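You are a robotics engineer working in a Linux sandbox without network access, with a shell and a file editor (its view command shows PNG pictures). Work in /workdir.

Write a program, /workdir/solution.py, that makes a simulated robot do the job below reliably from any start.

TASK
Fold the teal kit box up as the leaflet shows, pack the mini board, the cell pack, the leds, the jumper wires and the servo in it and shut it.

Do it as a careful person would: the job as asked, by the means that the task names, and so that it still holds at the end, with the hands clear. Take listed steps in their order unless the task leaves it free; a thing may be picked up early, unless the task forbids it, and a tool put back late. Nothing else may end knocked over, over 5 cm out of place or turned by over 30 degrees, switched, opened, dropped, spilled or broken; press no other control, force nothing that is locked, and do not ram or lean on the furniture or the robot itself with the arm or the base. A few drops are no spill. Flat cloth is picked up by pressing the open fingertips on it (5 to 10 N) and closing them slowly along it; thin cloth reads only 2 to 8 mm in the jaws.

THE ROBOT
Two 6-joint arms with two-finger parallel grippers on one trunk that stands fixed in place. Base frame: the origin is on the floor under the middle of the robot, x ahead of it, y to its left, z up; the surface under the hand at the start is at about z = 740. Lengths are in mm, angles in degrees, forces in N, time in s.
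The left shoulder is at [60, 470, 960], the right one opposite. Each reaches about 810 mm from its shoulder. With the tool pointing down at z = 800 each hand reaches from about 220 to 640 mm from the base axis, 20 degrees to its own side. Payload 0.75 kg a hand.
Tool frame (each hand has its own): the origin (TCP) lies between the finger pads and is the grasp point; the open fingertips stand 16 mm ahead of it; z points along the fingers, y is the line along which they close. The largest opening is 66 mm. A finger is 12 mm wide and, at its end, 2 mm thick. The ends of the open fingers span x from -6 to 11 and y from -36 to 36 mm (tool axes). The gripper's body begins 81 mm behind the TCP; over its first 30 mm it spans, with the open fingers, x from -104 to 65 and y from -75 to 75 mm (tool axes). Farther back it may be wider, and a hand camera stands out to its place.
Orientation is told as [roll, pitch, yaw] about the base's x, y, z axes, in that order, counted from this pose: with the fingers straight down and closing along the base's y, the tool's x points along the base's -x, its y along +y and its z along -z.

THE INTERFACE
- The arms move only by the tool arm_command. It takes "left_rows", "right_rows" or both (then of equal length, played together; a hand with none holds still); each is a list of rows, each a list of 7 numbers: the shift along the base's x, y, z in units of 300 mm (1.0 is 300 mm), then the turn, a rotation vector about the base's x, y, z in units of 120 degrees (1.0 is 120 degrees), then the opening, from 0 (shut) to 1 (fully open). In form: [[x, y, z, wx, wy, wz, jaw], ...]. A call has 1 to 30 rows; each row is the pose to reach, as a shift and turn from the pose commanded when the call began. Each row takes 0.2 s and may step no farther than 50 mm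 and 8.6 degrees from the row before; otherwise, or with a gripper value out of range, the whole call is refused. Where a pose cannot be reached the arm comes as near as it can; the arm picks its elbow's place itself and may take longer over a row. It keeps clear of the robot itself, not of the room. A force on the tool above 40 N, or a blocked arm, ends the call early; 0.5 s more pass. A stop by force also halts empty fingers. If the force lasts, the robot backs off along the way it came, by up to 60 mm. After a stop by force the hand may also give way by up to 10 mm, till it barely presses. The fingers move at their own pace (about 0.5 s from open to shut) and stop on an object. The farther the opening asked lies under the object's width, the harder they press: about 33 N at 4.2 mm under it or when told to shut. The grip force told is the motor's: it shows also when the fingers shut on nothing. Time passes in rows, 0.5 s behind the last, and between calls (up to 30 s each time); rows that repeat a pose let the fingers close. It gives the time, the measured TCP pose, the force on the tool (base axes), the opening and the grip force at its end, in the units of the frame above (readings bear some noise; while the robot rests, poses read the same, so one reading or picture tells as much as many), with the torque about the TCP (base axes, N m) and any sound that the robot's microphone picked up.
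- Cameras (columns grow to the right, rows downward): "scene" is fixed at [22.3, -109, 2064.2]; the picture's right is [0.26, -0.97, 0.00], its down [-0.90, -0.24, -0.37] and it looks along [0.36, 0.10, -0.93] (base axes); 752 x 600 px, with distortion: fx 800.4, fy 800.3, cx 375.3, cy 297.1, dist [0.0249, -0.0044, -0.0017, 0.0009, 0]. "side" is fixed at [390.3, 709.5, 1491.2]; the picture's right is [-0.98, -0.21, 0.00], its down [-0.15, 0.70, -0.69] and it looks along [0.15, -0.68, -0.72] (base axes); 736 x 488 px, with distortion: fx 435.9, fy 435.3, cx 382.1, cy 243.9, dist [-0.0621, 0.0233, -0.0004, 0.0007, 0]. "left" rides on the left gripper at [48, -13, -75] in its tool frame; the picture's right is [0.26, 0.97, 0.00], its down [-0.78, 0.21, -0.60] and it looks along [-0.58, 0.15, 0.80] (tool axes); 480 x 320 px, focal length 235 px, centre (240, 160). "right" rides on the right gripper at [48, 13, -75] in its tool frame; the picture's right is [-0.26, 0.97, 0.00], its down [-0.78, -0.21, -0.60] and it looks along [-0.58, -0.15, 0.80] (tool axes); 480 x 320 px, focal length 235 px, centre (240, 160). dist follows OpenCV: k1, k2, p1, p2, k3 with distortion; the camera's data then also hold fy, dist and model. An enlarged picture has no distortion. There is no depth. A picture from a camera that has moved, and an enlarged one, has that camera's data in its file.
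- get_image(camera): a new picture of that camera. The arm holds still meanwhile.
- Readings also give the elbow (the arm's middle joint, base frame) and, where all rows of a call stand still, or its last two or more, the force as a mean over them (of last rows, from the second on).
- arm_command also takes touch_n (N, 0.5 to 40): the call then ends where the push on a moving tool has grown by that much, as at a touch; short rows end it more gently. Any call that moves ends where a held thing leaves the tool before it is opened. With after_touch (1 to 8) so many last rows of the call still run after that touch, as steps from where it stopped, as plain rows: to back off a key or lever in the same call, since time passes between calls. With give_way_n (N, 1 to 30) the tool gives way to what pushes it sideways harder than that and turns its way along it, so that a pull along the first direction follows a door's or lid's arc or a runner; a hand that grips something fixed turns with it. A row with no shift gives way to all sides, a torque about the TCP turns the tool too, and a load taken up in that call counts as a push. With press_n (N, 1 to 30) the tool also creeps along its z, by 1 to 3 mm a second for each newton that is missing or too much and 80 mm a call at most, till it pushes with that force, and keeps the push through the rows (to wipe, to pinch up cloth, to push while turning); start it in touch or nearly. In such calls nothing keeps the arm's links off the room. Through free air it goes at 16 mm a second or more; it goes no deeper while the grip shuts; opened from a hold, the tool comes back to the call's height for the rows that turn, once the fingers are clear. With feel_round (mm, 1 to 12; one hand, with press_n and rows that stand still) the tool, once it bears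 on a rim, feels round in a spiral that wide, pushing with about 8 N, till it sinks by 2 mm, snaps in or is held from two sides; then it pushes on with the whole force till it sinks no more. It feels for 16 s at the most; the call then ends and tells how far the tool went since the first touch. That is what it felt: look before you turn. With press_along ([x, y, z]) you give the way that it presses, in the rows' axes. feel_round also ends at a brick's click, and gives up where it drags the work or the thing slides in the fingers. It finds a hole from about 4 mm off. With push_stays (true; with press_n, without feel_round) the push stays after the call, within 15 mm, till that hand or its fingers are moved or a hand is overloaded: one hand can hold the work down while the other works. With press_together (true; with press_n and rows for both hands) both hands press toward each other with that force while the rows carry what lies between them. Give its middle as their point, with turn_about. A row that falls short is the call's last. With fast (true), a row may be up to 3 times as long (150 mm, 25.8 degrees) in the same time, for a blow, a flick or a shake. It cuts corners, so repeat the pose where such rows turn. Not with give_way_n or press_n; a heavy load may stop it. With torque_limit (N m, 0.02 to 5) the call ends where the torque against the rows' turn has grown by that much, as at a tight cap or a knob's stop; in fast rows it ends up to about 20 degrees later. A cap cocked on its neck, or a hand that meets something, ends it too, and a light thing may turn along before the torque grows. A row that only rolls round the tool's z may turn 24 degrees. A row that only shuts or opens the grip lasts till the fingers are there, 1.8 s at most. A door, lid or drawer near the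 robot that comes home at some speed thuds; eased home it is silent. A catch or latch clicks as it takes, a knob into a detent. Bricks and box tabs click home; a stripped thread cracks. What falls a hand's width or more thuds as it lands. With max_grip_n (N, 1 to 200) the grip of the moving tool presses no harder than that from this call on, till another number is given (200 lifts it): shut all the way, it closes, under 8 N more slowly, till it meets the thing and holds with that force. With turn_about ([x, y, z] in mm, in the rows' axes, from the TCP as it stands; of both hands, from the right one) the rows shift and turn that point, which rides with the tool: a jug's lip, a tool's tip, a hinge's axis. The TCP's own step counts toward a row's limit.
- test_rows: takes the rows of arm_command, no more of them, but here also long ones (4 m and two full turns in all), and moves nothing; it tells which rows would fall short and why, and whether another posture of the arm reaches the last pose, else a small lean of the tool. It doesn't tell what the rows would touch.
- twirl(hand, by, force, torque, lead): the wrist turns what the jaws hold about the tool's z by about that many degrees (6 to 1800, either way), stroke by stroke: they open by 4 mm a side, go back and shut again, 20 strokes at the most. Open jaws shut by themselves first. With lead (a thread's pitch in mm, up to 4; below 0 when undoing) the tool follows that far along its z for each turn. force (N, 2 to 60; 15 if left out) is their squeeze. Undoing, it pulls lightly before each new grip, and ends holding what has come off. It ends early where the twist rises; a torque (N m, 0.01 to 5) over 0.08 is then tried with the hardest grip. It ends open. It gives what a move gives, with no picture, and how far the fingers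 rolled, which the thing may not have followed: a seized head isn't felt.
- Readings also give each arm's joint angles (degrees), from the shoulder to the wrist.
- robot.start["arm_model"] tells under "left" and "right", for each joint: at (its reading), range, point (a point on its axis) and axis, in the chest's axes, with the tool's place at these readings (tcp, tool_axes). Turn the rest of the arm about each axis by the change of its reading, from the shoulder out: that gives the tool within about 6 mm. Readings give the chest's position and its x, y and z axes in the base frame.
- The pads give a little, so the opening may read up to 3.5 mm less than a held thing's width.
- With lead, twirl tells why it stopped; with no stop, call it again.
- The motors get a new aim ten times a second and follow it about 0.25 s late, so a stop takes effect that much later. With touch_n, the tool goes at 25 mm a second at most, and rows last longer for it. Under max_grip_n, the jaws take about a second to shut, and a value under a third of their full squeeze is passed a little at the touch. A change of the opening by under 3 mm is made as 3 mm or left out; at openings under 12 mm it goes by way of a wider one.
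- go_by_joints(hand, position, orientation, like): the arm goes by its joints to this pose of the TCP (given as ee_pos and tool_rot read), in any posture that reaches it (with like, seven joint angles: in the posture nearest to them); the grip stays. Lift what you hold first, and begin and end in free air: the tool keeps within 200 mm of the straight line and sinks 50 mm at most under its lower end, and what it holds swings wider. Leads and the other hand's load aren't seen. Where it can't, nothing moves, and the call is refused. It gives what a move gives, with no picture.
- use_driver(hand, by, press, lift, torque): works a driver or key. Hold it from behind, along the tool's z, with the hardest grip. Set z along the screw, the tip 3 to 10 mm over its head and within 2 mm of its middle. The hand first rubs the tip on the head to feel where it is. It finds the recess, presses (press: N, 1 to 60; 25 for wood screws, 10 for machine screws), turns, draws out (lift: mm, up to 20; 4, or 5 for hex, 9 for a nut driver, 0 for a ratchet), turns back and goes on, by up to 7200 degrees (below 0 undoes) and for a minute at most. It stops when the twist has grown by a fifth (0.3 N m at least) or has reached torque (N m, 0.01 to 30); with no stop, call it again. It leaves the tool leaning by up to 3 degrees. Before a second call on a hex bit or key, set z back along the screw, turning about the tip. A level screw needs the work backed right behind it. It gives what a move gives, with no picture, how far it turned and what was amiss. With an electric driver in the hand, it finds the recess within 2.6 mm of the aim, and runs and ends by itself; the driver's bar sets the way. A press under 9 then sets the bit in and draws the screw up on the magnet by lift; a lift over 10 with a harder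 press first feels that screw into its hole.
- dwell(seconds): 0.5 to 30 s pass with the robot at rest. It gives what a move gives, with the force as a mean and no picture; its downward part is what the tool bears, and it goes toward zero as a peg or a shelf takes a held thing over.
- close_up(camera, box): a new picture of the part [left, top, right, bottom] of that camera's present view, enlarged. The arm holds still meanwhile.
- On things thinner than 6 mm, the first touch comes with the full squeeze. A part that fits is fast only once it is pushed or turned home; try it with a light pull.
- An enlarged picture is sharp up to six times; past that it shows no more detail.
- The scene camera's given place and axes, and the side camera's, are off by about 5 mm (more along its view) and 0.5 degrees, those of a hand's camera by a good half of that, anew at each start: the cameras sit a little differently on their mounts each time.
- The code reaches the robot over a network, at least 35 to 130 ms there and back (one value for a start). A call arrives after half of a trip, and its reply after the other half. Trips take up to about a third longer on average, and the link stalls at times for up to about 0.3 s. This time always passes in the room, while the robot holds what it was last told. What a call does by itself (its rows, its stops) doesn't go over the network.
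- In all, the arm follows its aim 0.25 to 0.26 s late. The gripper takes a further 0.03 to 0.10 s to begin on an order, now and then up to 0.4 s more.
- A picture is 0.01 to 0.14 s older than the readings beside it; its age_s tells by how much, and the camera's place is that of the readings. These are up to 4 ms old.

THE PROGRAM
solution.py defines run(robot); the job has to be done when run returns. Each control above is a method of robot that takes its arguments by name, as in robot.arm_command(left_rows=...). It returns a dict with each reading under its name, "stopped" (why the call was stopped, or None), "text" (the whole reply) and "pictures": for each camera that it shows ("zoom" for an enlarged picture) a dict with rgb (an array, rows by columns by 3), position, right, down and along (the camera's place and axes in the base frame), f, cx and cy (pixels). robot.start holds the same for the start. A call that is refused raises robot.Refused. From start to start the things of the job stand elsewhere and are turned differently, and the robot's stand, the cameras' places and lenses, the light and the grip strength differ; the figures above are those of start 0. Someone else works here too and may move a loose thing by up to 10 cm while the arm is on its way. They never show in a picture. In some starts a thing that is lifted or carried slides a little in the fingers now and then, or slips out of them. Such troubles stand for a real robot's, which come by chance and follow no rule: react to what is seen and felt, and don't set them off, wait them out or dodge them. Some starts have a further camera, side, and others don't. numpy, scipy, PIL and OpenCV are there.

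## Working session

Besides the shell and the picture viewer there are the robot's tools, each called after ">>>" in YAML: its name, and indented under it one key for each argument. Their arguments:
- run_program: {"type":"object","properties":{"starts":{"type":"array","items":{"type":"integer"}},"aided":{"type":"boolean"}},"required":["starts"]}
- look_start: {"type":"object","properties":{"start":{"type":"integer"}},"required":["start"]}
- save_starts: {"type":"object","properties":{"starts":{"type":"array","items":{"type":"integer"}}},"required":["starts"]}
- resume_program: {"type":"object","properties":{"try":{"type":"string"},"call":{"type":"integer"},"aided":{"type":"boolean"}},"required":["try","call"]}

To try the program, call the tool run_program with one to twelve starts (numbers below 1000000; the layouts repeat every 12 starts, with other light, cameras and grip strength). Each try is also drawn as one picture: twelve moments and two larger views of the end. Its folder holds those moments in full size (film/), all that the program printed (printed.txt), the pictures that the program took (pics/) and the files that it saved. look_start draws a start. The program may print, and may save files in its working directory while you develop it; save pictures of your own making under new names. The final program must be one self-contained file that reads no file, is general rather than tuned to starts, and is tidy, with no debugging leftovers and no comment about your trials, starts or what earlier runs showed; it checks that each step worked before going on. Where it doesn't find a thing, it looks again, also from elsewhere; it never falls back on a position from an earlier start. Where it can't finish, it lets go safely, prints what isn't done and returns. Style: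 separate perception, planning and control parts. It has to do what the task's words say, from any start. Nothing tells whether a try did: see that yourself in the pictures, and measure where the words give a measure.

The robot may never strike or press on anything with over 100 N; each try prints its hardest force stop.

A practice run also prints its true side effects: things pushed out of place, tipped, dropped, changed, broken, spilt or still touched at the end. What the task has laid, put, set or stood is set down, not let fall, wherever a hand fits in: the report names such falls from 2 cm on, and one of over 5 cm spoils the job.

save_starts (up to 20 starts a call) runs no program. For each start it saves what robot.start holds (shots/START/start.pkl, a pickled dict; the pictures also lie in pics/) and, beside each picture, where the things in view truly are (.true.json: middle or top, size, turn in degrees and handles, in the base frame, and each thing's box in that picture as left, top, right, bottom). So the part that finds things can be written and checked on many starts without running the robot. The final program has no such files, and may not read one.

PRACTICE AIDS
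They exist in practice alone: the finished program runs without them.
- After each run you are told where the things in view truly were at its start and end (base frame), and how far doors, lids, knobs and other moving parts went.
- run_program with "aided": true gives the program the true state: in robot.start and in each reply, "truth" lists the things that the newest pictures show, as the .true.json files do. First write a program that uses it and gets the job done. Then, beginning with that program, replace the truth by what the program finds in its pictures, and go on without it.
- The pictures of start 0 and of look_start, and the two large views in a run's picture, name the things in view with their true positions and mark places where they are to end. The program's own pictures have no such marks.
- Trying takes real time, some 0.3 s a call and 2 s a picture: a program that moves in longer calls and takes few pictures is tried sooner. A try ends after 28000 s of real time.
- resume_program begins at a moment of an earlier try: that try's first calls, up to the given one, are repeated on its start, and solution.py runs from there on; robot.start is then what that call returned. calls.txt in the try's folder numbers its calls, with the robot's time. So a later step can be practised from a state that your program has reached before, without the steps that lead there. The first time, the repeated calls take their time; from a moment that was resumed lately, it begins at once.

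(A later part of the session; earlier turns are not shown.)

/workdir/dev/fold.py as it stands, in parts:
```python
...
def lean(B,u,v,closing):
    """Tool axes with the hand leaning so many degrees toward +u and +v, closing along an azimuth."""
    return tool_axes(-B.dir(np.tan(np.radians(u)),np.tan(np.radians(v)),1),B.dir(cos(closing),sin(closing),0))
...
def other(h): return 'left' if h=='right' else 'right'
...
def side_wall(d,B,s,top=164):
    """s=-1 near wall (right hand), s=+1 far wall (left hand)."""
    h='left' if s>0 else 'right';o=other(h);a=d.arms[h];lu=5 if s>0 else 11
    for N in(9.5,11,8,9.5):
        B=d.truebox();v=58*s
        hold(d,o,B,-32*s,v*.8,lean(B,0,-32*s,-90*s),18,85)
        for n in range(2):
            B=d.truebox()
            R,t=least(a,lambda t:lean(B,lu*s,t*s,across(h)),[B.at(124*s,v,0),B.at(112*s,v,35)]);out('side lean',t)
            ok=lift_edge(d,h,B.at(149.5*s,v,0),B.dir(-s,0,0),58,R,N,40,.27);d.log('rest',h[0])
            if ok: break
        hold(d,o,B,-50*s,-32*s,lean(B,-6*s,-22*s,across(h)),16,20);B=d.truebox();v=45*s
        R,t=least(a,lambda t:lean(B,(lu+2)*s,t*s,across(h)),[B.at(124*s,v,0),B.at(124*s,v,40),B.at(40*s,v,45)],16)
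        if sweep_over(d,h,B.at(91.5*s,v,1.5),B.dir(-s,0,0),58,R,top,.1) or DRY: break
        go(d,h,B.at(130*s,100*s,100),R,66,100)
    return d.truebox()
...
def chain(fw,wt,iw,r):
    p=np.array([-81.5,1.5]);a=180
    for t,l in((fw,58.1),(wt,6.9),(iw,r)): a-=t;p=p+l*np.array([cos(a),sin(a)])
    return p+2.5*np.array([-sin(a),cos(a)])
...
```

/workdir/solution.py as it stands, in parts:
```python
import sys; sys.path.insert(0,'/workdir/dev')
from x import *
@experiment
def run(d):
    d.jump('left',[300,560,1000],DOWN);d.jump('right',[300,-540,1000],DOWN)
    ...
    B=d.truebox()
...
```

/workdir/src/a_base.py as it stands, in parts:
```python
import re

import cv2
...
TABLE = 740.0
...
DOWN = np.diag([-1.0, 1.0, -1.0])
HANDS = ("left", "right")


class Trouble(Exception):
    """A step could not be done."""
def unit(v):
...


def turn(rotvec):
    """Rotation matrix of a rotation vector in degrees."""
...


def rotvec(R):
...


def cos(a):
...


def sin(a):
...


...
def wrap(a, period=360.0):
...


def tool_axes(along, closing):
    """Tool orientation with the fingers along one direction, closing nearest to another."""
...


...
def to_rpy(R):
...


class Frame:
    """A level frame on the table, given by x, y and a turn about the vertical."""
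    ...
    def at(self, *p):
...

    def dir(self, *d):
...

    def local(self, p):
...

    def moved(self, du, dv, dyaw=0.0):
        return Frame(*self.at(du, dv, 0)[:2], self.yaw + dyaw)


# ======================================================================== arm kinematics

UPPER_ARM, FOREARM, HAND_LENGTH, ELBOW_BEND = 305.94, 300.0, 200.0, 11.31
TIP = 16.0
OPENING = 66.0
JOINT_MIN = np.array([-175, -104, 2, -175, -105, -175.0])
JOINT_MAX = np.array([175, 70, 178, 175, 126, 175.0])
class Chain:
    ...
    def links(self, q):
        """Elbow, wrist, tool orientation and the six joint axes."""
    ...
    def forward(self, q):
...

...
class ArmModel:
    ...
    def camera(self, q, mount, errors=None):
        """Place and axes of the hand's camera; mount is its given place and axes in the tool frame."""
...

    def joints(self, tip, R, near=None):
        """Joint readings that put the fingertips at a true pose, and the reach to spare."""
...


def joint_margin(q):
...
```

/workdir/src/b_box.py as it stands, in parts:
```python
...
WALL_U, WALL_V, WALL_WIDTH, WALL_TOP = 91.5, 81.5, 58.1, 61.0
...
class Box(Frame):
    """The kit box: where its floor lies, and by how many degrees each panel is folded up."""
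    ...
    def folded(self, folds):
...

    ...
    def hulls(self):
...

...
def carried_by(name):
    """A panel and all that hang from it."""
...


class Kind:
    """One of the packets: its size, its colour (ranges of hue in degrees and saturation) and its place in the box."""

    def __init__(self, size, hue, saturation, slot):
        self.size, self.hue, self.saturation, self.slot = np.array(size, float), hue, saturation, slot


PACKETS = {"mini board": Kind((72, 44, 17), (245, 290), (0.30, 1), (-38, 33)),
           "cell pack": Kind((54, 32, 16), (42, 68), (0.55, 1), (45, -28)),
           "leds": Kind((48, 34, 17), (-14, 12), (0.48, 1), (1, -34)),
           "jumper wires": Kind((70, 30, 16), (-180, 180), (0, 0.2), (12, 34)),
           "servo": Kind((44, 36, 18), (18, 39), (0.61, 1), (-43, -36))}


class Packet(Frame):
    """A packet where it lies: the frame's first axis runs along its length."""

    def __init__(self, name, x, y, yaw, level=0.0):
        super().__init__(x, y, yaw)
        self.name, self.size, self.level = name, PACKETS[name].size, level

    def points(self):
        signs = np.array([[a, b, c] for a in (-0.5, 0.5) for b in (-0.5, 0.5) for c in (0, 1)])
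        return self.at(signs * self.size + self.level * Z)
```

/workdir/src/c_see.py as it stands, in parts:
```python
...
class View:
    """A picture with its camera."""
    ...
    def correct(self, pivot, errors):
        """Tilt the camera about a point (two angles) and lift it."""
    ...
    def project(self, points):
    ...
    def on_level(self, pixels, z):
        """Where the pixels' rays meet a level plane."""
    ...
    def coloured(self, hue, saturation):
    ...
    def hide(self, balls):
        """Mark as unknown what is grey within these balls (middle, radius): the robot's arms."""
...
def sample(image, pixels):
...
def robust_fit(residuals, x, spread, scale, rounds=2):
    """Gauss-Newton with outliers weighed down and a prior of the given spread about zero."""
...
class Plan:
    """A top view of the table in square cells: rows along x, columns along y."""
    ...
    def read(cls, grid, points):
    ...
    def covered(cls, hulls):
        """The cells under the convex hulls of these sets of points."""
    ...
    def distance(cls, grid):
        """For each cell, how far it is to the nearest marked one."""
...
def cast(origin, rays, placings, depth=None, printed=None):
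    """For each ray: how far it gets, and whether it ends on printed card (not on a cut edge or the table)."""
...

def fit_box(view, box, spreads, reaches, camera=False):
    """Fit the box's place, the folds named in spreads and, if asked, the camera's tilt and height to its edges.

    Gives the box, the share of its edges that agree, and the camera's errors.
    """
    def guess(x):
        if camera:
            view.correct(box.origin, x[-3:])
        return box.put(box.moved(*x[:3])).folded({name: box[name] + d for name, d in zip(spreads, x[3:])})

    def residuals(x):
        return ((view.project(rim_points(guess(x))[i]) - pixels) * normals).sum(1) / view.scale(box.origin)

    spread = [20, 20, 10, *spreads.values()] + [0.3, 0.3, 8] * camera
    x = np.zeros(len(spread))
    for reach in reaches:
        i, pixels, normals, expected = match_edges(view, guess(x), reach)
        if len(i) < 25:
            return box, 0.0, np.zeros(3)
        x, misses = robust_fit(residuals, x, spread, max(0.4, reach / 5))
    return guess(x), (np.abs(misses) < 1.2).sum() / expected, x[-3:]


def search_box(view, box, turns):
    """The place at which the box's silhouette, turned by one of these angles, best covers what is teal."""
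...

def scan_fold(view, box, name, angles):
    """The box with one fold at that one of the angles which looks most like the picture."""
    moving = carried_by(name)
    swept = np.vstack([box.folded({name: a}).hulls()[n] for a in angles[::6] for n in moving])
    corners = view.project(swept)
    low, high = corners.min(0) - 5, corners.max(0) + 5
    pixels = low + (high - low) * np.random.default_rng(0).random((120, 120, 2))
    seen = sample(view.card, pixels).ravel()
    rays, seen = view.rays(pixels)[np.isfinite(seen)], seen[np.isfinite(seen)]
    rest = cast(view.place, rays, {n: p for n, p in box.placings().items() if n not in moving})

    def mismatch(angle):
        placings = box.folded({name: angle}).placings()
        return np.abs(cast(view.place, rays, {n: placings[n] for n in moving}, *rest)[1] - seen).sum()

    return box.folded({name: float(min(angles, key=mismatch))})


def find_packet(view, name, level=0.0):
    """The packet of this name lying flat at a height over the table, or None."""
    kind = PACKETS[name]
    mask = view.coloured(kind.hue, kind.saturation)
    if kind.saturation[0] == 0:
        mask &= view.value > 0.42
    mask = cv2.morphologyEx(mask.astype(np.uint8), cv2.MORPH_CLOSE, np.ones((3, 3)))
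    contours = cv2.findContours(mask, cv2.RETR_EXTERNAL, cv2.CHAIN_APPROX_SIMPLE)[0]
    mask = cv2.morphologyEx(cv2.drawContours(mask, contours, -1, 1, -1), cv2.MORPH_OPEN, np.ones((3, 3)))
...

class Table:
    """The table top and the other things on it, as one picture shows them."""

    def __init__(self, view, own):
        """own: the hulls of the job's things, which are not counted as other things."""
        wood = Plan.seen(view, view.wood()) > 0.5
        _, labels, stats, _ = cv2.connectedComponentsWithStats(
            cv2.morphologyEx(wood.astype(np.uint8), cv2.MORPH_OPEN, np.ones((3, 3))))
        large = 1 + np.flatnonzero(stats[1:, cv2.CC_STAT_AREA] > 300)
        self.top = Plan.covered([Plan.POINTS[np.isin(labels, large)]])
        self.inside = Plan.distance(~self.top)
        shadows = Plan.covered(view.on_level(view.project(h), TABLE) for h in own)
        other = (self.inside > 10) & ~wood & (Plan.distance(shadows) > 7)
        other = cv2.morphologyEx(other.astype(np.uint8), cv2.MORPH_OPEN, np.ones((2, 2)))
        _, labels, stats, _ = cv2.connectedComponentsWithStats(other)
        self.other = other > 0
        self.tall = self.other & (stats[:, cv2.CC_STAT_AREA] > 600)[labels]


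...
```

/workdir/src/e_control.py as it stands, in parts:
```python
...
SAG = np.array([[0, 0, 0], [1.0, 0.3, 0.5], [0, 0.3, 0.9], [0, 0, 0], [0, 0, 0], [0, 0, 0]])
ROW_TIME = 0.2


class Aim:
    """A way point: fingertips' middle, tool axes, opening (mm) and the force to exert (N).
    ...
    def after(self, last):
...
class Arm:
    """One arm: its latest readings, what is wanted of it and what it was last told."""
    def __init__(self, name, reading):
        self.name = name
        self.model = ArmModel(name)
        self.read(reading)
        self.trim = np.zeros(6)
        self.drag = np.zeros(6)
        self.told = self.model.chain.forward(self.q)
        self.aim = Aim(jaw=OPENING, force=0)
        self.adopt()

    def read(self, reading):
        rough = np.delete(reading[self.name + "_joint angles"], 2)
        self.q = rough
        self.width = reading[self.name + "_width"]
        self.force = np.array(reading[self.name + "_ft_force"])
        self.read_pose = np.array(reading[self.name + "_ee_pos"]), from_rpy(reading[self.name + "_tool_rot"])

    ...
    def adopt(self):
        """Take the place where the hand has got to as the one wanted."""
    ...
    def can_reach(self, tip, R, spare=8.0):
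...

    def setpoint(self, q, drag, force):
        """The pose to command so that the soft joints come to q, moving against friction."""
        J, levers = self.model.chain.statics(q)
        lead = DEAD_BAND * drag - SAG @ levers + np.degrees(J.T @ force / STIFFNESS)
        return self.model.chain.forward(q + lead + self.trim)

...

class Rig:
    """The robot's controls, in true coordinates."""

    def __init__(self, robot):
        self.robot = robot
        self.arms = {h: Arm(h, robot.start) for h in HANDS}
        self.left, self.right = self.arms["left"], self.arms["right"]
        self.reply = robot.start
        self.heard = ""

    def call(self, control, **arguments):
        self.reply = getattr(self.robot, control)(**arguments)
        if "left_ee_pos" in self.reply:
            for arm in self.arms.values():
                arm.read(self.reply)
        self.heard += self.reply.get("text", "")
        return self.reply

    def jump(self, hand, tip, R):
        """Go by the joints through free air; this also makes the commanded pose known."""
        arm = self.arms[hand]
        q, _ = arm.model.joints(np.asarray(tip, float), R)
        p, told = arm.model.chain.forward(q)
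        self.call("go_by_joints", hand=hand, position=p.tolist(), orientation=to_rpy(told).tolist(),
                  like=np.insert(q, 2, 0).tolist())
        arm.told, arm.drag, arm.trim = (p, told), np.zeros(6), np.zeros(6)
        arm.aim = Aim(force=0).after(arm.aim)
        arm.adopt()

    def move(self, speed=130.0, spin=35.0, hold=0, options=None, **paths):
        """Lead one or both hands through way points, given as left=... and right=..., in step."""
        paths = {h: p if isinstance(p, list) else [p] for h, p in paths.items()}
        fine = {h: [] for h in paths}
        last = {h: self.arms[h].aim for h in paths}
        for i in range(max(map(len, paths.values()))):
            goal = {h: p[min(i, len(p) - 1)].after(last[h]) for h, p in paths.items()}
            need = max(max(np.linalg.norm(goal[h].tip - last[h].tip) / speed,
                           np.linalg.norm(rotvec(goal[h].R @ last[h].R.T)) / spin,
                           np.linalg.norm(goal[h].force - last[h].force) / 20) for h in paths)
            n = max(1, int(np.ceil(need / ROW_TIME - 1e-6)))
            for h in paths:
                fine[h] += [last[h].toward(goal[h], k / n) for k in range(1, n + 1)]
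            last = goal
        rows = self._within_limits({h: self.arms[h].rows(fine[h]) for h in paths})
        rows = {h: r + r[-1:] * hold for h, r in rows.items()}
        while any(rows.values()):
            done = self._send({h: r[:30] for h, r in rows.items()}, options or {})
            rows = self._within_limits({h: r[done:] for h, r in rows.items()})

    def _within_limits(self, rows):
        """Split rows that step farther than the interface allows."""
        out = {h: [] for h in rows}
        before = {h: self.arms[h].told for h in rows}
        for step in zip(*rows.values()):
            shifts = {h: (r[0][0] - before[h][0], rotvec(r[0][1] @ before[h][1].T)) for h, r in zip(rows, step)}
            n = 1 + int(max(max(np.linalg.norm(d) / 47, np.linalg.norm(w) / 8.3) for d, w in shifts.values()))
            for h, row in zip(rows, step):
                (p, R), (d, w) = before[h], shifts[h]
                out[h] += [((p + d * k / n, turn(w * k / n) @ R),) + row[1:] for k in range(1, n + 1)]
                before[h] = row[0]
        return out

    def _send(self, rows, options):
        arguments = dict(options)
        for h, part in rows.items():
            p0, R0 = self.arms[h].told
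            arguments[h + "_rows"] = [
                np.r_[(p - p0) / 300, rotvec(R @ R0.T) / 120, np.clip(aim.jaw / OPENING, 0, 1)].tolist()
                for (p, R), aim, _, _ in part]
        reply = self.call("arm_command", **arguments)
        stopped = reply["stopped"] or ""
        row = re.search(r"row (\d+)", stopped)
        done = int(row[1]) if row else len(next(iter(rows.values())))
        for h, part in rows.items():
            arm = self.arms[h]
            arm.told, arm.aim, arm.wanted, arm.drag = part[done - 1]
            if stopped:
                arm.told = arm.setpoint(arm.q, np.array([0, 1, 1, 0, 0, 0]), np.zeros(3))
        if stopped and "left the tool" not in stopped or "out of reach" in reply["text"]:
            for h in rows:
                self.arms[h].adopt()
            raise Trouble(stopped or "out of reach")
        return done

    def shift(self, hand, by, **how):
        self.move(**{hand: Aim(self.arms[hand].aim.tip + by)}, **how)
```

View /tmp/a.png

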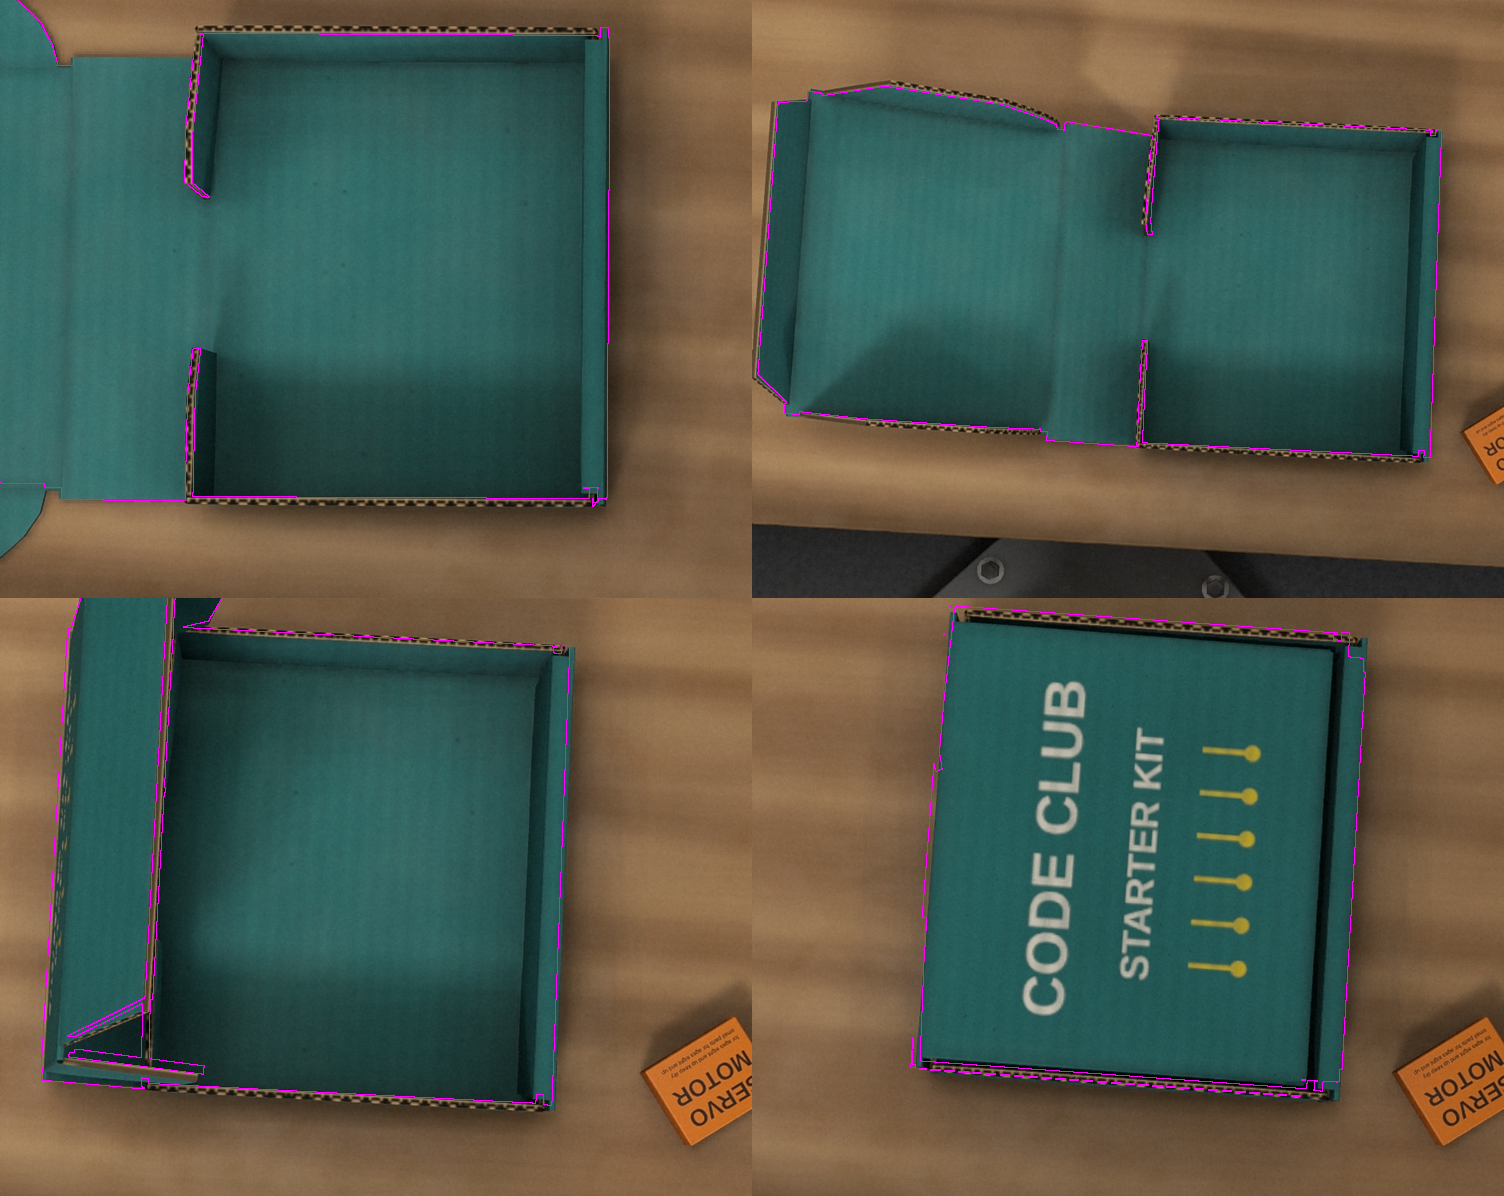

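```bash
cd /workdir && cat runs/038_start6/solution.py | tail -22; tail -12 runs/038_start6/log.txt | cut -c1-150; cut -c1-110 runs/039_start6/log.txt | grep '^[0-9]'; cat dev/dry.py; cat dev/last.sh
```

```text
import sys; sys.path.insert(0,'/workdir/dev')
from fold import *
@experiment
def run(d):
    d.n=121;d.calib(6); front(d)
154 e |R 0.5,-61.4,40.8 e 1,-2,-3 F -4,-8,6 | IW=15 LS=89 WT=90  
155 f |R 1.4,-63.2,33.0 e 2,-2,-1 F -3,-7,7 | IW=26 LFE=93 LS=90 WT=98  
156 g |R 3.0,-69.8,21.4 e 3,-3,0 F -0,-0,0 | IW=55 LFE=92 RFE=92  stopped in row 2 (right hand): the held thing left the tool; the commanded pose is n
157 h |R 3.4,-71.4,19.5 e 3,-1,10 F 2,2,4 | IW=60  stopped in row 1 (right hand): the held thing left the tool; the commanded pose is now the measured
158 V1 |R 5.0,-73.0,20.2 e 5,5,11 F 5,3,-2 w21.1 | IW=68 LFE=90 RFE=90 WT=94  
159 re |R 4.0,-69.4,21.3 e 4,1,13 F -10,-16,7 w27.9 | IW=59 WT=96  
160 V2a |R 6.0,-72.7,22.6 e 6,6,14 F 4,2,-0 w19.8 | IW=80 WT=84  
161 V2b |R 5.1,-75.1,22.9 e 5,3,14 F 3,-2,1 w13.9 | IW=100 LS=89 WT=72  
162 V2c |R 5.2,-77.0,23.2 e 5,2,14 F 4,-5,3 w10.4 | IW=108 WT=70  
163 V2d |R 4.9,-76.5,22.6 e 5,2,13 F 3,-5,1 w11.6 | IW=109  
164 open |R 1.1,-68.6,98.6 e 1,6,9 F -1,-1,-4 |  
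167 front done |L -33.3,421.3,255.6 e 0,0,0 F 4,-2,1 |R -83.5,-434.4,254.8 e -1,-0,-1 F 5,1,1 |  
164 b4 |R 1.5,-77.8,27.1 e 2,2,7 F -3,-9,-3 w9.7 | box -2,-1,3 y-0 t1 BW=1 FW=90 IW=109 LBE=90 LFE=90 LS=88 RB
165 b-2 |R 2.0,-78.4,26.8 e 2,1,7 F -6,-13,0 w8.6 | box -2,-1,3 y-0 t1 IW=104 WT=76  
166 open |R 2.7,-73.3,21.0 e 3,4,12 F 1,1,2 | box -2,-1,1 y-0 t0 BW=0 IW=101 WT=78  
167 pinch |R 3.5,-78.5,18.9 e 4,-0,10 F -2,-2,1 w8.7 | WT=80  
168 open |R 5.1,-74.2,96.4 e 5,4,11 F 3,3,-2 | IW=100  
169 top |R 1.7,-77.7,62.2 e 2,0,2 F 2,3,17 | IW=98  heard: click, click
170 up |R 3.5,-76.1,92.0 e 4,2,7 F 0,-1,-3 |  
173 front done |L -32.9,421.0,255.6 e 0,0,0 F 5,-1,3 |R -86.1,-433.8,254.8 e -1,-0,-1 F 2,1,1 |  
"""kinematic dry run: python3 dev/dry.py [start]"""
import sys,os,pickle,json,glob,runpy; sys.path.insert(0,'/workdir/dev')
from lib import *
class Fake:
    class Refused(Exception): pass
    def __init__(s,n):
        s.start=pickle.load(open(f'/workdir/shots/{n}/start.pkl','rb'));T={}
        for f in glob.glob(f'/workdir/shots/{n}/pics/*.true.json'):
            for t in json.load(open(f))['things']: T[t['name']]=t
        s.start['truth']=list(T.values()); s.r=dict(s.start); s.n=0
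        s.q={h:q6(s.start[h+'_joint angles']) for h in('left','right')}; s.c={h:fk(h,s.q[h])[:2] for h in s.q}
    def set(s,h,p,R,near):
        s.c[h]=(p,R);q=ik(h,p,R,near)[0];s.q[h]=q;l=levers(h,q);q=q+np.array([0,l@[1.0,.3,.5],l@[0,.3,.9],0,0,0]);p,R,_,_=fk(h,q)
        p=p.copy();p[2]+=max(0,743-(p+16*R[:,2])[2])
        s.r.update({h+'_ee_pos':list(p),h+'_tool_rot':list(to_rpy(R)),h+'_joint angles':list(np.insert(q,2,0))})
    def arm_command(s,**k):
        for h in('left','right'):
            p0,Ra=s.c[h];prev=np.zeros(7)
            for r in k.get(h+'_rows',[]):
                r=np.array(r);a=np.degrees((Rot.from_rotvec(r[3:6]*120,degrees=True)*Rot.from_rotvec(prev[3:6]*120,degrees=True).inv()).magnitude())
                if not k.get('fast'): assert np.linalg.norm(r[:3]-prev[:3])*300<=50 and a<=8.6,(h,'step',np.linalg.norm(r[:3]-prev[:3])*300,a)
                prev=r;s.set(h,p0+r[:3]*300,Rot.from_rotvec(r[3:6]*120,degrees=True).as_matrix()@Ra,s.q[h]);s.r[h+'_width']=66*r[6]
        return dict(s.r)
    def go_by_joints(s,hand,position,orientation,like=None):
        s.set(hand,np.array(position,float),rpy(orientation),q6(like) if like else None);return dict(s.r)
    def dwell(s,**k): return dict(s.r)
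    def get_image(s,camera): return dict(s.r)
    def close_up(s,camera,box): return dict(s.r,pictures={'zoom':s.start['pictures'][camera]})
os.makedirs('/tmp/dry',exist_ok=True);os.chdir('/tmp/dry')
if os.path.exists('log.txt'): os.remove('log.txt')
runpy.run_path('/workdir/solution.py')['run'](Fake(int(sys.argv[1]) if len(sys.argv)>1 else 1));print('dry ok')
R=$(ls -d /workdir/runs/* | tail -1); echo $R; sed 's/  */ /g;s/\[ /[/g;s/ \]/]/g' $R/log.txt
```

```bash
cd /workdir && python3 - <<'E'
s=open('src/c_see.py').read()
i=s.index('def scan_fold');j=s.index('def find_packet')
s=s[:i]+'''def choose_folds(view, box, doubt):
    """The box with that combination of the doubtful folds (panel: angles) which looks most like the picture."""
    options = [box.folded(dict(zip(doubt, angles))) for angles in itertools.product(*doubt.values())]
    moving = {n for name in doubt for n in carried_by(name)}
    corners = view.project(np.vstack([h for option in options for n, h in option.hulls().items() if n in moving]))
    low, high = corners.min(0) - 5, corners.max(0) + 5
    pixels = low + (high - low) * np.random.default_rng(0).random((120, 120, 2))
    seen = sample(view.card, pixels).ravel()
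    rays, seen = view.rays(pixels)[np.isfinite(seen)], seen[np.isfinite(seen)]
    rest = cast(view.place, rays, {n: p for n, p in box.placings().items() if n not in moving})

    def mismatch(option):
        placings = {n: p for n, p in option.placings().items() if n in moving}
        return np.abs(cast(view.place, rays, placings, *rest)[1] - seen).sum()

    return min(options, key=mismatch)


'''+s[j:]
i=s.index('def find_packet');j=s.index('class Table')
s=s[:i]+'''def fit_packet(view, rough, outline):
    """Fit a packet's silhouette to an outline in the picture; gives the mean miss in mm and the packet."""
    ways = np.array([[cos(a), sin(a)] for a in range(0, 360, 10)]).T
    extent, scale = (outline @ ways).max(0), view.scale(rough.origin)

    def residuals(d):
        return ((view.project(rough.put(rough.moved(*d[:3])).points()) @ ways).max(0) + d[3] - extent) / scale

    d, misses = robust_fit(residuals, np.zeros(4), [15, 15, 20, 0.4], 2.0, rounds=4)
    return np.sqrt(np.mean(misses ** 2)), rough.put(rough.moved(*d[:3]))


def find_packet(view, name):
    """The packet of this name, lying flat or else on a side, or None."""
    kind = PACKETS[name]
    mask = view.coloured(kind.hue, kind.saturation) & (view.value > kind.value)
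    mask = cv2.morphologyEx(mask.astype(np.uint8), cv2.MORPH_CLOSE, np.ones((3, 3)))
    contours = cv2.findContours(mask, cv2.RETR_EXTERNAL, cv2.CHAIN_APPROX_SIMPLE)[0]
    mask = cv2.morphologyEx(cv2.drawContours(mask, contours, -1, 1, -1), cv2.MORPH_OPEN, np.ones((3, 3)))
    found = []
    for contour in cv2.findContours(mask, cv2.RETR_EXTERNAL, cv2.CHAIN_APPROX_SIMPLE)[0]:
        outline = cv2.convexHull(contour)[:, 0].astype(np.float32)
        if len(outline) < 4 or cv2.contourArea(contour) < 0.6 * cv2.contourArea(outline):
            continue
        (x, y), sides, angle = cv2.minAreaRect(view.on_level(outline, TABLE + 12)[:, :2].astype(np.float32))
        if max(sides) < 30 or not 0.4 < np.prod(sides) / kind.size[:2].prod() < 2.5:
            continue
        for order, doubt in (([0, 1, 2], 0), ([0, 2, 1], 1.0), ([1, 2, 0], 1.2)):
            for yaw in (angle, angle + 90):
                miss, packet = fit_packet(view, Packet(name, x, y, yaw, kind.size[order]), outline)
                found.append((miss + doubt, packet))
    miss, packet = min(found, key=lambda f: f[0], default=(np.inf, None))
    return packet if miss < 2.6 else None


'''+s[j:]
s+='''

def angles(low, high, step=1.5):
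    return np.arange(low, high + 0.01, step)


class Eyes:
    """Keeps track of the box, the packets and the table by the scene camera."""

    def __init__(self, rig):
        self.rig = rig
        self.overview = View(rig.robot.start["pictures"]["scene"])
        self.pivot, self.errors = np.array([400, 0, TABLE]), np.zeros(3)
        self.box = None
        self.packets = {}
        self.table = None

    def view(self, points=None, margin=40):
        """A new picture: the whole scene, or these points enlarged."""
        if points is None:
            picture = self.rig.call("get_image", camera="scene")["pictures"]["scene"]
        else:
            pixels, pad = self.overview.project(points), margin * self.overview.scale(points[0])
            size = np.array(self.overview.card.shape[::-1])
            part = np.r_[np.clip(pixels.min(0) - pad, 0, size - 60), np.clip(pixels.max(0) + pad, 60, size)]
            picture = self.rig.call("close_up", camera="scene", box=part.astype(int).tolist())["pictures"]["zoom"]
        view = View(picture)
        view.correct(self.pivot, self.errors)
        view.hide(self.rig.bulk())
        return view

    def find_blank(self):
        """Find the flat blank anywhere on the table, and true the camera on its known outline."""
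        for _ in range(3):
            view = self.view()
            box = search_box(view, Box(*self.pivot[:2], 0), range(-180, 180, 6))
            box = search_box(view, box, range(-4, 5))
            box, agreement, errors = fit_box(self.view(box.points()), box, {}, (12, 6, 3, 2), self.pivot)
            if agreement > 0.5:
                self.box, self.errors = box, errors
                return
        raise Trouble("the teal blank is not to be seen")

    def look(self, *doubts):
        """Find the box anew. Each doubt (panel: angles) names folds that may have changed."""
        box = self.box
        for _ in range(4):
            widest = [box.folded({name: min(a, key=abs) for d in doubts for name, a in d.items()}), box]
            view = self.view(np.vstack([b.points() for b in widest]))
            tries = [fit_box(view, b, {}, (10, 5, 2.5)) for b in (box, search_box(view, box, range(-6, 7, 3)))]
            seen = max(tries, key=lambda t: t[1])[0]
            for doubt in doubts:
                seen = choose_folds(view, seen, doubt)
            spreads = {name: 0.4 for name, fold in seen.folds.items() if fold}
            spreads |= {name: 1.5 for doubt in doubts for name in doubt}
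            seen, agreement, _ = fit_box(view, seen, spreads, (5, 2.5, 2))
            if agreement > 0.5 and np.linalg.norm(seen.origin - box.origin) < 35:
                self.box = seen
                return seen
            box = search_box(self.view(), box, range(-45, 46, 3))
        raise Trouble("the box does not look as it should")

    def survey(self):
        """Find the packets and map the table."""
        whole = self.view()
        rough = {name: find_packet(whole, name) for name in PACKETS}
        self.packets = {name: p for name, p in rough.items() if p}
        places = [p.origin for p in self.packets.values()]
        if len(places) < len(PACKETS):
            places += [[x, y, TABLE] for x in (260, 700) for y in (-450, 0)]
        near = self.view(np.array(places), 70)
        self.packets |= {name: p for name in PACKETS if (p := find_packet(near, name))}
        self.table = Table(whole, [*self.box.hulls().values(), *(p.points() for p in self.packets.values())])
'''
s=s.replace('def fit_box(view, box, spreads, reaches, camera=False):\n    """Fit the box\'s place, the folds named in spreads and, if asked, the camera\'s tilt and height to its edges.','def fit_box(view, box, spreads, reaches, pivot=None):\n    """Fit the box\'s place, the folds named in spreads and, given a pivot, the camera\'s errors to its edges.')
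s=s.replace("        if camera:\n            view.correct(box.origin, x[-3:])","        if pivot is not None:\n            view.correct(pivot, x[-3:])").replace("+ [0.3, 0.3, 8] * camera","+ [0.2, 0.2, 5] * (pivot is not None)")
open('src/c_see.py','w').write(s)

s=open('src/b_box.py').read()
i=s.index('class Kind')
s=s[:i]+'''class Kind:
    """A kind of packet: its size, its colour (hue in degrees, saturation, least brightness), its place in the box."""

    def __init__(self, size, hue, saturation, value, slot):
        self.size, self.slot = np.array(size, float), np.array(slot, float)
        self.hue, self.saturation, self.value = hue, saturation, value


PACKETS = {"mini board": Kind((72, 44, 17), (245, 290), (0.30, 1), 0.1, (-38, 33)),
           "cell pack": Kind((54, 32, 16), (42, 68), (0.55, 1), 0.1, (45, -28)),
           "leds": Kind((48, 34, 17), (-14, 12), (0.48, 1), 0.1, (1, -34)),
           "jumper wires": Kind((70, 30, 16), (-180, 180), (0, 0.2), 0.42, (12, 34)),
           "servo": Kind((44, 36, 18), (18, 39), (0.61, 1), 0.1, (-43, -36))}


class Packet(Frame):
    """A packet where it lies; its size is its length along the frame's first axis, its width and its height."""

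    def __init__(self, name, x, y, yaw, size):
        super().__init__(x, y, yaw)
        self.name, self.size = name, size

    def put(self, frame):
        return Packet(self.name, *frame.origin[:2], frame.yaw, self.size)

    def points(self):
        return self.at(np.array(list(itertools.product((-0.5, 0.5), (-0.5, 0.5), (0, 1)))) * self.size)

    def footprint(self, margin=0.0):
        """A grid of points under the packet, reaching a margin beyond it."""
        a, b = (np.linspace(-h, h, 2 + int(h / 3)) for h in self.size[:2] / 2 + margin)
        return self.at(np.array(list(itertools.product(a, b, [0]))))
'''
open('src/b_box.py','w').write(s)
s=open('src/a_base.py').read()
s=s.replace('import re\n','import itertools\nimport re\n')
s=s.replace('''        return Frame(*self.at(du, dv, 0)[:2], self.yaw + dyaw)
''','''        return Frame(*self.at(du, dv, 0)[:2], self.yaw + dyaw)

    def toward(self, other, share):
        return Frame(*(self.origin + share * (other.origin - self.origin))[:2],
                     self.yaw + share * wrap(other.yaw - self.yaw))

    def is_near(self, other, mm, degrees):
        return np.linalg.norm(self.origin - other.origin) < mm and abs(wrap(self.yaw - other.yaw)) < degrees
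''')
s=s.replace('HANDS = ("left", "right")\n','HANDS = ("left", "right")\nOTHER = {"left": "right", "right": "left"}\n')
open('src/a_base.py','w').write(s)

s=open('src/e_control.py').read()
s=s.replace("        self.trim = np.zeros(6)\n","").replace(" + self.trim","").replace("arm.told, arm.drag, arm.trim = (p, told), np.zeros(6), np.zeros(6)","arm.told, arm.drag = (p, told), np.zeros(6)")
s=s.replace('''        rough = np.delete(reading[self.name + "_joint angles"], 2)
        self.q = rough
''','''        self.q = np.delete(reading[self.name + "_joint angles"], 2)
''')
s=s.replace("ROW_TIME = 0.2\n",'ROW_TIME = 0.2\nPARKING = {"left": np.array([300, 560, 1000.0]), "right": np.array([300, -540, 1000.0])}\n')
i=s.index('    def setpoint');s=s[:i]+'''    def can_follow(self, aims):
        """Whether the arm can go straight through these way points without turning its wrist over."""
        last, q = aims[0], self.model.joints(aims[0].tip, aims[0].R)[0]
        for aim in aims[1:]:
            aim = aim.after(last)
            for share in np.linspace(0.1, 1, 10):
                step = last.toward(aim, share)
                new, spare = self.model.joints(step.tip, step.R, q)
                if spare < 3 or joint_margin(new) < 3 or abs(new[4]) < 8 or np.abs(new - q).max() > 40:
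                    return False
                q = new
            last = aim
        return np.abs(q - self.model.joints(last.tip, last.R)[0]).max() < 1

'''+s[i:]
i=s.index('class Rig');s=s[:i]+'''class Rig:
    """The robot's controls, in true coordinates."""

    def __init__(self, robot):
        self.robot = robot
        self.arms = {h: Arm(h, robot.start) for h in HANDS}
        self.left, self.right = self.arms["left"], self.arms["right"]
        self.heard = ""

    def call(self, control, **arguments):
        try:
            reply = getattr(self.robot, control)(**arguments)
        except self.robot.Refused as refusal:
            raise Trouble(f"{control} was refused: {refusal}") from None
        if "left_ee_pos" in reply:
            for arm in self.arms.values():
                arm.read(reply)
        self.heard += str(reply.get("heard") or "")
        return reply

    def bulk(self):
        """Balls (middle, radius) that hold both arms."""
        balls = []
        for arm in self.arms.values():
            elbow, wrist, R, _ = arm.model.chain.links(arm.q)
            for a, b in ((arm.model.chain.shoulder, elbow), (elbow, wrist)):
                balls += [(a + (b - a) * share, 85) for share in np.linspace(0, 1, 6)]
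            balls += [(arm.tip - back * R[:, 2], radius) for back, radius in ((30, 70), (120, 140))]
        return balls

    def hand_view(self, hand):
        """A picture by a hand's camera, with the joints and the camera's given mount."""
        arm = self.arms[hand]
        view = View(self.call("get_image", camera=hand)["pictures"][hand])
        p, R = arm.read_pose
        mount = (view.place - p) @ R, R.T @ view.axes
        view.place, view.axes = arm.model.camera(arm.q, mount)
        return view, arm.q.copy(), mount

    def _go_by_joints(self, hand, pose, q):
        reply = self.call("go_by_joints", hand=hand, position=pose[0].tolist(), orientation=to_rpy(pose[1]).tolist(),
                          like=np.insert(q, 2, 0).tolist())
        self.arms[hand].told = pose
        if reply["stopped"]:
            self._halted([hand])
            raise Trouble(reply["stopped"])

    def _halted(self, hands):
        """After a stop, the commanded pose is the one from which the arm has sagged to where it is."""
        for arm in (self.arms[h] for h in hands):
            arm.told = arm.setpoint(arm.q, np.array([0, 1, 1, 0, 0, 0]), np.zeros(3))
            arm.aim = Aim(force=0).after(arm.aim)
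            arm.adopt()

    def jump(self, hand, tip, R):
        """Go by the joints through free air; this also makes the commanded pose known."""
        arm = self.arms[hand]
        q, _ = arm.model.joints(tip, R)
        self._go_by_joints(hand, arm.model.chain.forward(q), q)
        arm.drag, arm.aim = np.zeros(6), Aim(force=0).after(arm.aim)
        arm.adopt()

    def move(self, speed=130.0, spin=35.0, hold=0, **paths):
        """Lead one or both hands through way points, given as left=... and right=..., in step."""
        paths = {h: p if isinstance(p, list) else [p] for h, p in paths.items()}
        fine = {h: [] for h in paths}
        last = {h: self.arms[h].aim for h in paths}
        for i in range(max(map(len, paths.values()))):
            goal = {h: p[min(i, len(p) - 1)].after(last[h]) for h, p in paths.items()}
            need = max(max(np.linalg.norm(goal[h].tip - last[h].tip) / speed,
                           np.linalg.norm(rotvec(goal[h].R @ last[h].R.T)) / spin,
                           np.linalg.norm(goal[h].force - last[h].force) / 20) for h in paths)
            n = max(1, int(np.ceil(need / ROW_TIME - 1e-6)))
            for h in paths:
                fine[h] += [last[h].toward(goal[h], k / n) for k in range(1, n + 1)]
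            last = goal
        rows = self._within_limits({h: self.arms[h].rows(fine[h]) for h in paths})
        rows = {h: r + r[-1:] * hold for h, r in rows.items()}
        while any(rows.values()):
            done = self._send({h: r[:30] for h, r in rows.items()})
            rows = {h: r[done:] for h, r in rows.items()}

    def _within_limits(self, rows):
        """Split rows that step farther than the interface allows."""
        out = {h: [] for h in rows}
        before = {h: self.arms[h].told for h in rows}
        for step in zip(*rows.values()):
            shifts = {h: (r[0][0] - before[h][0], rotvec(r[0][1] @ before[h][1].T)) for h, r in zip(rows, step)}
            n = 1 + int(max(max(np.linalg.norm(d) / 47, np.linalg.norm(w) / 8.3) for d, w in shifts.values()))
            for h, row in zip(rows, step):
                (p, R), (d, w) = before[h], shifts[h]
                out[h] += [((p + d * k / n, turn(w * k / n) @ R),) + row[1:] for k in range(1, n + 1)]
                before[h] = row[0]
        return out

    def _send(self, rows):
        """Play rows; gives how many of them were done."""
        arguments = {}
        for h, part in rows.items():
            p0, R0 = self.arms[h].told
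            arguments[h + "_rows"] = [
                np.r_[(p - p0) / 300, rotvec(R @ R0.T) / 120, np.clip(aim.jaw / OPENING, 0, 1)].tolist()
                for (p, R), aim, _, _ in part]
        reply = self.call("arm_command", **arguments)
        stopped = reply["stopped"] or ""
        row = re.search(r"row (\\d+)", stopped)
        done = min(int(row[1]) if row else 30, len(next(iter(rows.values()))))
        for h, part in rows.items():
            arm = self.arms[h]
            arm.told, arm.aim, arm.wanted, arm.drag = part[done - 1]
        if "left the tool" in stopped:
            for h in rows:
                self._go_by_joints(h, self.arms[h].told, self.arms[h].wanted)
        elif stopped or "out of reach" in reply["text"]:
            self._halted(rows)
            raise Trouble(stopped or "a pose was out of reach")
        return done

    def within_reach(self, hand, tip, R):
        """The nearest point toward the shoulder that the hand can get to."""
        arm = self.arms[hand]
        for _ in range(30):
            if arm.model.joints(tip, R)[1] > 8:
                break
            tip = tip + 8 * unit((arm.model.chain.shoulder - tip + HAND_LENGTH * R[:, 2]) * [1, 1, 0])
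        return tip

    def rise(self, hand, height):
        """Stop pushing and go up to at least this height over the table."""
        arm = self.arms[hand]
        if arm.aim.force.any():
            arm.adopt()
            self.move(**{hand: Aim(force=0)})
        if arm.aim.tip[2] < TABLE + height - 5:
            self.move(**{hand: Aim(self.within_reach(hand, np.r_[arm.aim.tip[:2], TABLE + height], arm.aim.R))})

    def back_off(self, hand, distance):
        """Stop pushing and draw the fingers back along themselves."""
        arm = self.arms[hand]
        arm.adopt()
        self.move(**{hand: [Aim(force=0), Aim(arm.tip - distance * arm.R[:, 2])]})

    def travel(self, hand, tip, R, jaw, height):
        """Go up to a height, across, and down to a pose."""
        arm = self.arms[hand]
        self.rise(hand, height)
        over = Aim(self.within_reach(hand, np.r_[tip[:2], max(tip[2], TABLE + height)], R), R, jaw)
        if not arm.can_follow([arm.aim, over]):
            self.rise(hand, 170)
            self.jump(hand, self.within_reach(hand, np.r_[tip[:2], max(over.tip[2], TABLE + 190)], R), R)
        self.move(speed=200, spin=40, **{hand: [over, Aim(tip)]})

    def park(self, *hands):
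        """Take hands up and aside, out of the scene camera's way."""
        for hand in hands:
            if np.linalg.norm(self.arms[hand].tip - PARKING[hand]) > 40:
                self.rise(hand, 170)
                self.jump(hand, PARKING[hand], DOWN)
'''
open('src/e_control.py','w').write(s)
E
cat > src/d_plan.py <<'E'

# ======================================================================== planning

# Where the box has to lie for each part of the work, so that both arms reach it: x, y, turn.
STATIONS = {"near wall": (425, 15, 0), "far wall": (385, 12, 3), "front": (385, 10, 1), "lid": (395, -135, 0)}
# The closing direction, in the box's frame, that turns each hand's camera away from the work.
ACROSS = {"left": 0, "right": 180}
# What the wings and the tuck leave free of the box's floor: u from, u to, v from, v to.
FLOOR_ROOM = np.array([-83, 83, -65, 76.5])


def lean(frame, u, v, closing):
    """Tool axes with the hand leaning so many degrees toward +u and +v, closing along an azimuth."""
    return tool_axes(-frame.dir(np.tan(np.radians(u)), np.tan(np.radians(v)), 1),
                     frame.dir(cos(closing), sin(closing), 0))


def low_corner(R):
    """How far the lowest corner of a fingertip lies under its middle."""
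    return 5 * abs(R[2, 0]) + 2 * abs(R[2, 1])


def least_lean(arm, axes, points, start=0, spare=10):
    """The first of axes(start), axes(start + 2), ... with which the arm reaches all the points."""
    for angle in range(start, 50, 2):
        if all(arm.can_reach(p, axes(angle), spare) for p in points):
            return axes(angle)
    raise Trouble(f"the {arm.name} hand cannot reach {np.round(points[0])}")


def hand_points(tip, R, jaw):
    """Points on the outside of the fingers and of the gripper's body."""
    points = []
    for back in np.arange(0, 91, 6.0):
        wide = min(back / 62, 1)
        points += itertools.product(np.linspace(-5 - 17 * wide, 5 + 22 * wide, 5),
                                    np.array([-1, 1]) * (jaw / 2 + 2 + min(0.4 * back, 23)), [-back])
    for x0, x1, y, back in ((-20, 20, 73, 90), (40, 60, 22, 82), (-112, -20, 25, 105)):
        points += itertools.product(np.arange(x0, x1 + 1, 10), np.arange(-y, y + 1, 10), [-back, -back - 30])
    return tip + np.array(points) @ R.T


def height_map(table, box, packets):
    """How high things stand on each cell of the table."""
    grid = np.where(table.tall, 250, np.where(table.other, 20, 0)).astype(np.float32)
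    for points in [*box.hulls().values(), *(p.points() for p in packets)]:
        grid = np.maximum(grid, Plan.covered([points]) * (points[:, 2].max() - TABLE))
    return grid


def is_clear(heights, tip, R, jaw):
    """Whether the hand touches nothing at this pose and on its way there from behind."""
    points = hand_points(tip, R, jaw)
    points = np.vstack([points - back * R[:, 2] for back in (0, 20, 40)])
    return (points[:, 2] - TABLE - Plan.read(heights, points)).min() > 0.5


def swept(box, path):
    """The cells that the box passes over on its way through these frames."""
    frames = [a.toward(b, share) for a, b in zip(path, path[1:]) for share in np.linspace(0, 1, 12)]
    return Plan.covered(h for frame in frames for h in box.put(frame).hulls().values())


def plan_stations(table, box, offset):
    """The stations, shifted to the right as far as other things on the table require."""
    room = Plan.distance(table.other)
    for shift in range(0, -61, -4):
        stations = {name: Frame(x + offset[0], y + offset[1] + shift * (name != "lid"), yaw)
                    for name, (x, y, yaw) in STATIONS.items()}
        if room[swept(box, list(stations.values())[:3])].min() > 11:
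            break
    return stations


def plan_drag(table, box, goal):
    """Frames through which to drag the box to a goal: at once, or first back from things beside the lid."""
    crowding = np.maximum(0, 12 - Plan.distance(table.other)) ** 2
    paths = [[goal]] + [[box.moved(0, -back), goal] for back in (20, 40, 60, 80)]
    paths += [[Frame(box.origin[0], goal.origin[1], box.yaw), goal]]
    costs = [crowding[swept(box, [box] + path)].sum() + 20 * n for n, path in enumerate(paths)]
    return paths[int(np.argmin(costs))]


def work_zone(table, box, stations):
    """The cells that the box and the fingers will need while it is folded."""
    def patch(frame, u, v0, v1):
        return frame.at(np.array(list(itertools.product((-u, u), (v0, v1), [0]))))

    first, *others = (stations[name] for name in ("near wall", "far wall", "front"))
    zone = swept(box, [box, *plan_drag(table, box, first), *others]) | Plan.covered(
        [patch(stations["front"], 200, -150, 300), patch(stations["front"], 25, -235, 0),
         patch(stations["lid"], 98, -88, 300)])
    return Plan.distance(zone) < 12


class Grasp:
    """How to take a packet: the tool's axes, the fingertips' place, the width between them and the opening."""

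    def __init__(self, tip, R, width, jaw):
        self.tip, self.R, self.width, self.jaw = tip, R, width, jaw

    def carried(self, start, goal, level):
        """The same grasp once the packet has gone from one frame to another, at a height over the table."""
        return Grasp(goal.at(start.local(self.tip)) + level * Z, goal.R @ start.R.T @ self.R, self.width,
                     self.width + 7)


def grasps(arm, packet, heights, level=0.0):
    """The grasps that the arm reaches and has room for, the most upright first."""
    found = []
    for axis, flip in itertools.product((1, 0), (1, -1)):
        closing, width = flip * packet.R[:, axis], packet.size[axis]
        for tilt in sorted(range(-42, 43, 6), key=abs) if width < 56 else []:
            R = turn(closing * tilt) @ tool_axes(-Z, closing)
            tip = packet.origin + (level + max(4, packet.size[2] - 14) + low_corner(R)) * Z + 4 * R[:, 2] * [1, 1, 0]
            if arm.can_reach(tip, R) and arm.can_reach(tip + 30 * Z, R):
                jaws = [j for j in (min(OPENING, width + 24), width + 12) if is_clear(heights, tip, R, j)]
                if jaws:
                    found.append((abs(tilt) + 9 * (axis == 0) + 5 * (jaws[0] < width + 14), Grasp(tip, R, width, jaws[0])))
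                    break
    return [grasp for _, grasp in sorted(found, key=lambda f: f[0])]


def free_spots(arm, packet, table, heights, zone):
    """Frames on the table, well within reach and outside the zone, where the packet would have room."""
    room = np.minimum(Plan.distance(heights > 0), Plan.distance(zone) + 16)
    room = np.minimum(np.minimum(room, table.inside + 10), Plan.distance(table.tall) - 50)
    places = Plan.POINTS[::2, ::2].reshape(-1, 3)
    reach = np.linalg.norm((places - arm.model.chain.shoulder)[:, :2], axis=1)
    places = places[(reach > 290) & (reach < 555) & (places[:, 0] > 285) & (Plan.read(room, places) > 20)]
    found = []
    for yaw in (90, 0):
        footprint = packet.put(Frame(0, 0, yaw)).footprint() - TABLE * Z
        least = Plan.read(room, places[:, None] + footprint).min(1)
        cost = np.linalg.norm(places - packet.origin, axis=1) - 10 * np.minimum(least, 24)
        found += [(c, Frame(*p[:2], yaw)) for c, p in zip(cost[least > 17], places[least > 17])]
    return [(frame, 0.0) for _, frame in sorted(found, key=lambda f: f[0])[:200:5]]


def slots(box, packet, heights):
    """Places in the box (frame, height): the packet's own slot, else the lowest and nearest with room."""
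    slot, found = PACKETS[packet.name].slot, []
    for du, dv in itertools.product(range(-99, 100, 3), range(-75, 76, 3)):
        frame = box.moved(*(slot + [du, dv]), 90)
        if is_stowed(box, packet.put(frame), 3):
            level = Plan.read(heights, packet.put(frame).footprint(1)).max()
            found.append((level * 20 + np.hypot(du, dv), frame, level))
    return [(frame, level) for _, frame, level in sorted(found, key=lambda f: f[0])[:400]
            if level + packet.size[2] < WALL_TOP - 10]


def is_stowed(box, packet, margin=0.0):
    """Whether the packet lies in the box, clear of where the wings and the tuck come down."""
    u, v, _ = box.local(packet.points()).T
    return ((np.array([u.min(), u.max(), v.min(), v.max()]) - FLOOR_ROOM) * [1, -1, 1, -1] >= margin).all()


def plan_transfer(arm, packet, level, goals, heights):
    """A grasp and the same grasp at the first of the goals (frame, height) that works with one; else None."""
    takes = grasps(arm, packet, heights, level)
    for (frame, goal_level), take, half_turn in itertools.product(goals, takes, (0, 180)):
        goal = frame.moved(0, 0, half_turn)
        put = take.carried(packet, goal, goal_level - level)
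        if (abs(wrap(goal.yaw - packet.yaw)) < 135 and arm.can_reach(put.tip, put.R)
                and is_clear(heights, put.tip + 2 * Z, put.R, put.jaw - 4)
                and arm.can_follow([Aim(take.tip + 30 * Z, take.R, 0, 0), Aim(put.tip + 75 * Z, put.R)])):
            return take, put
    return None
E
```

```text
(no output)
```

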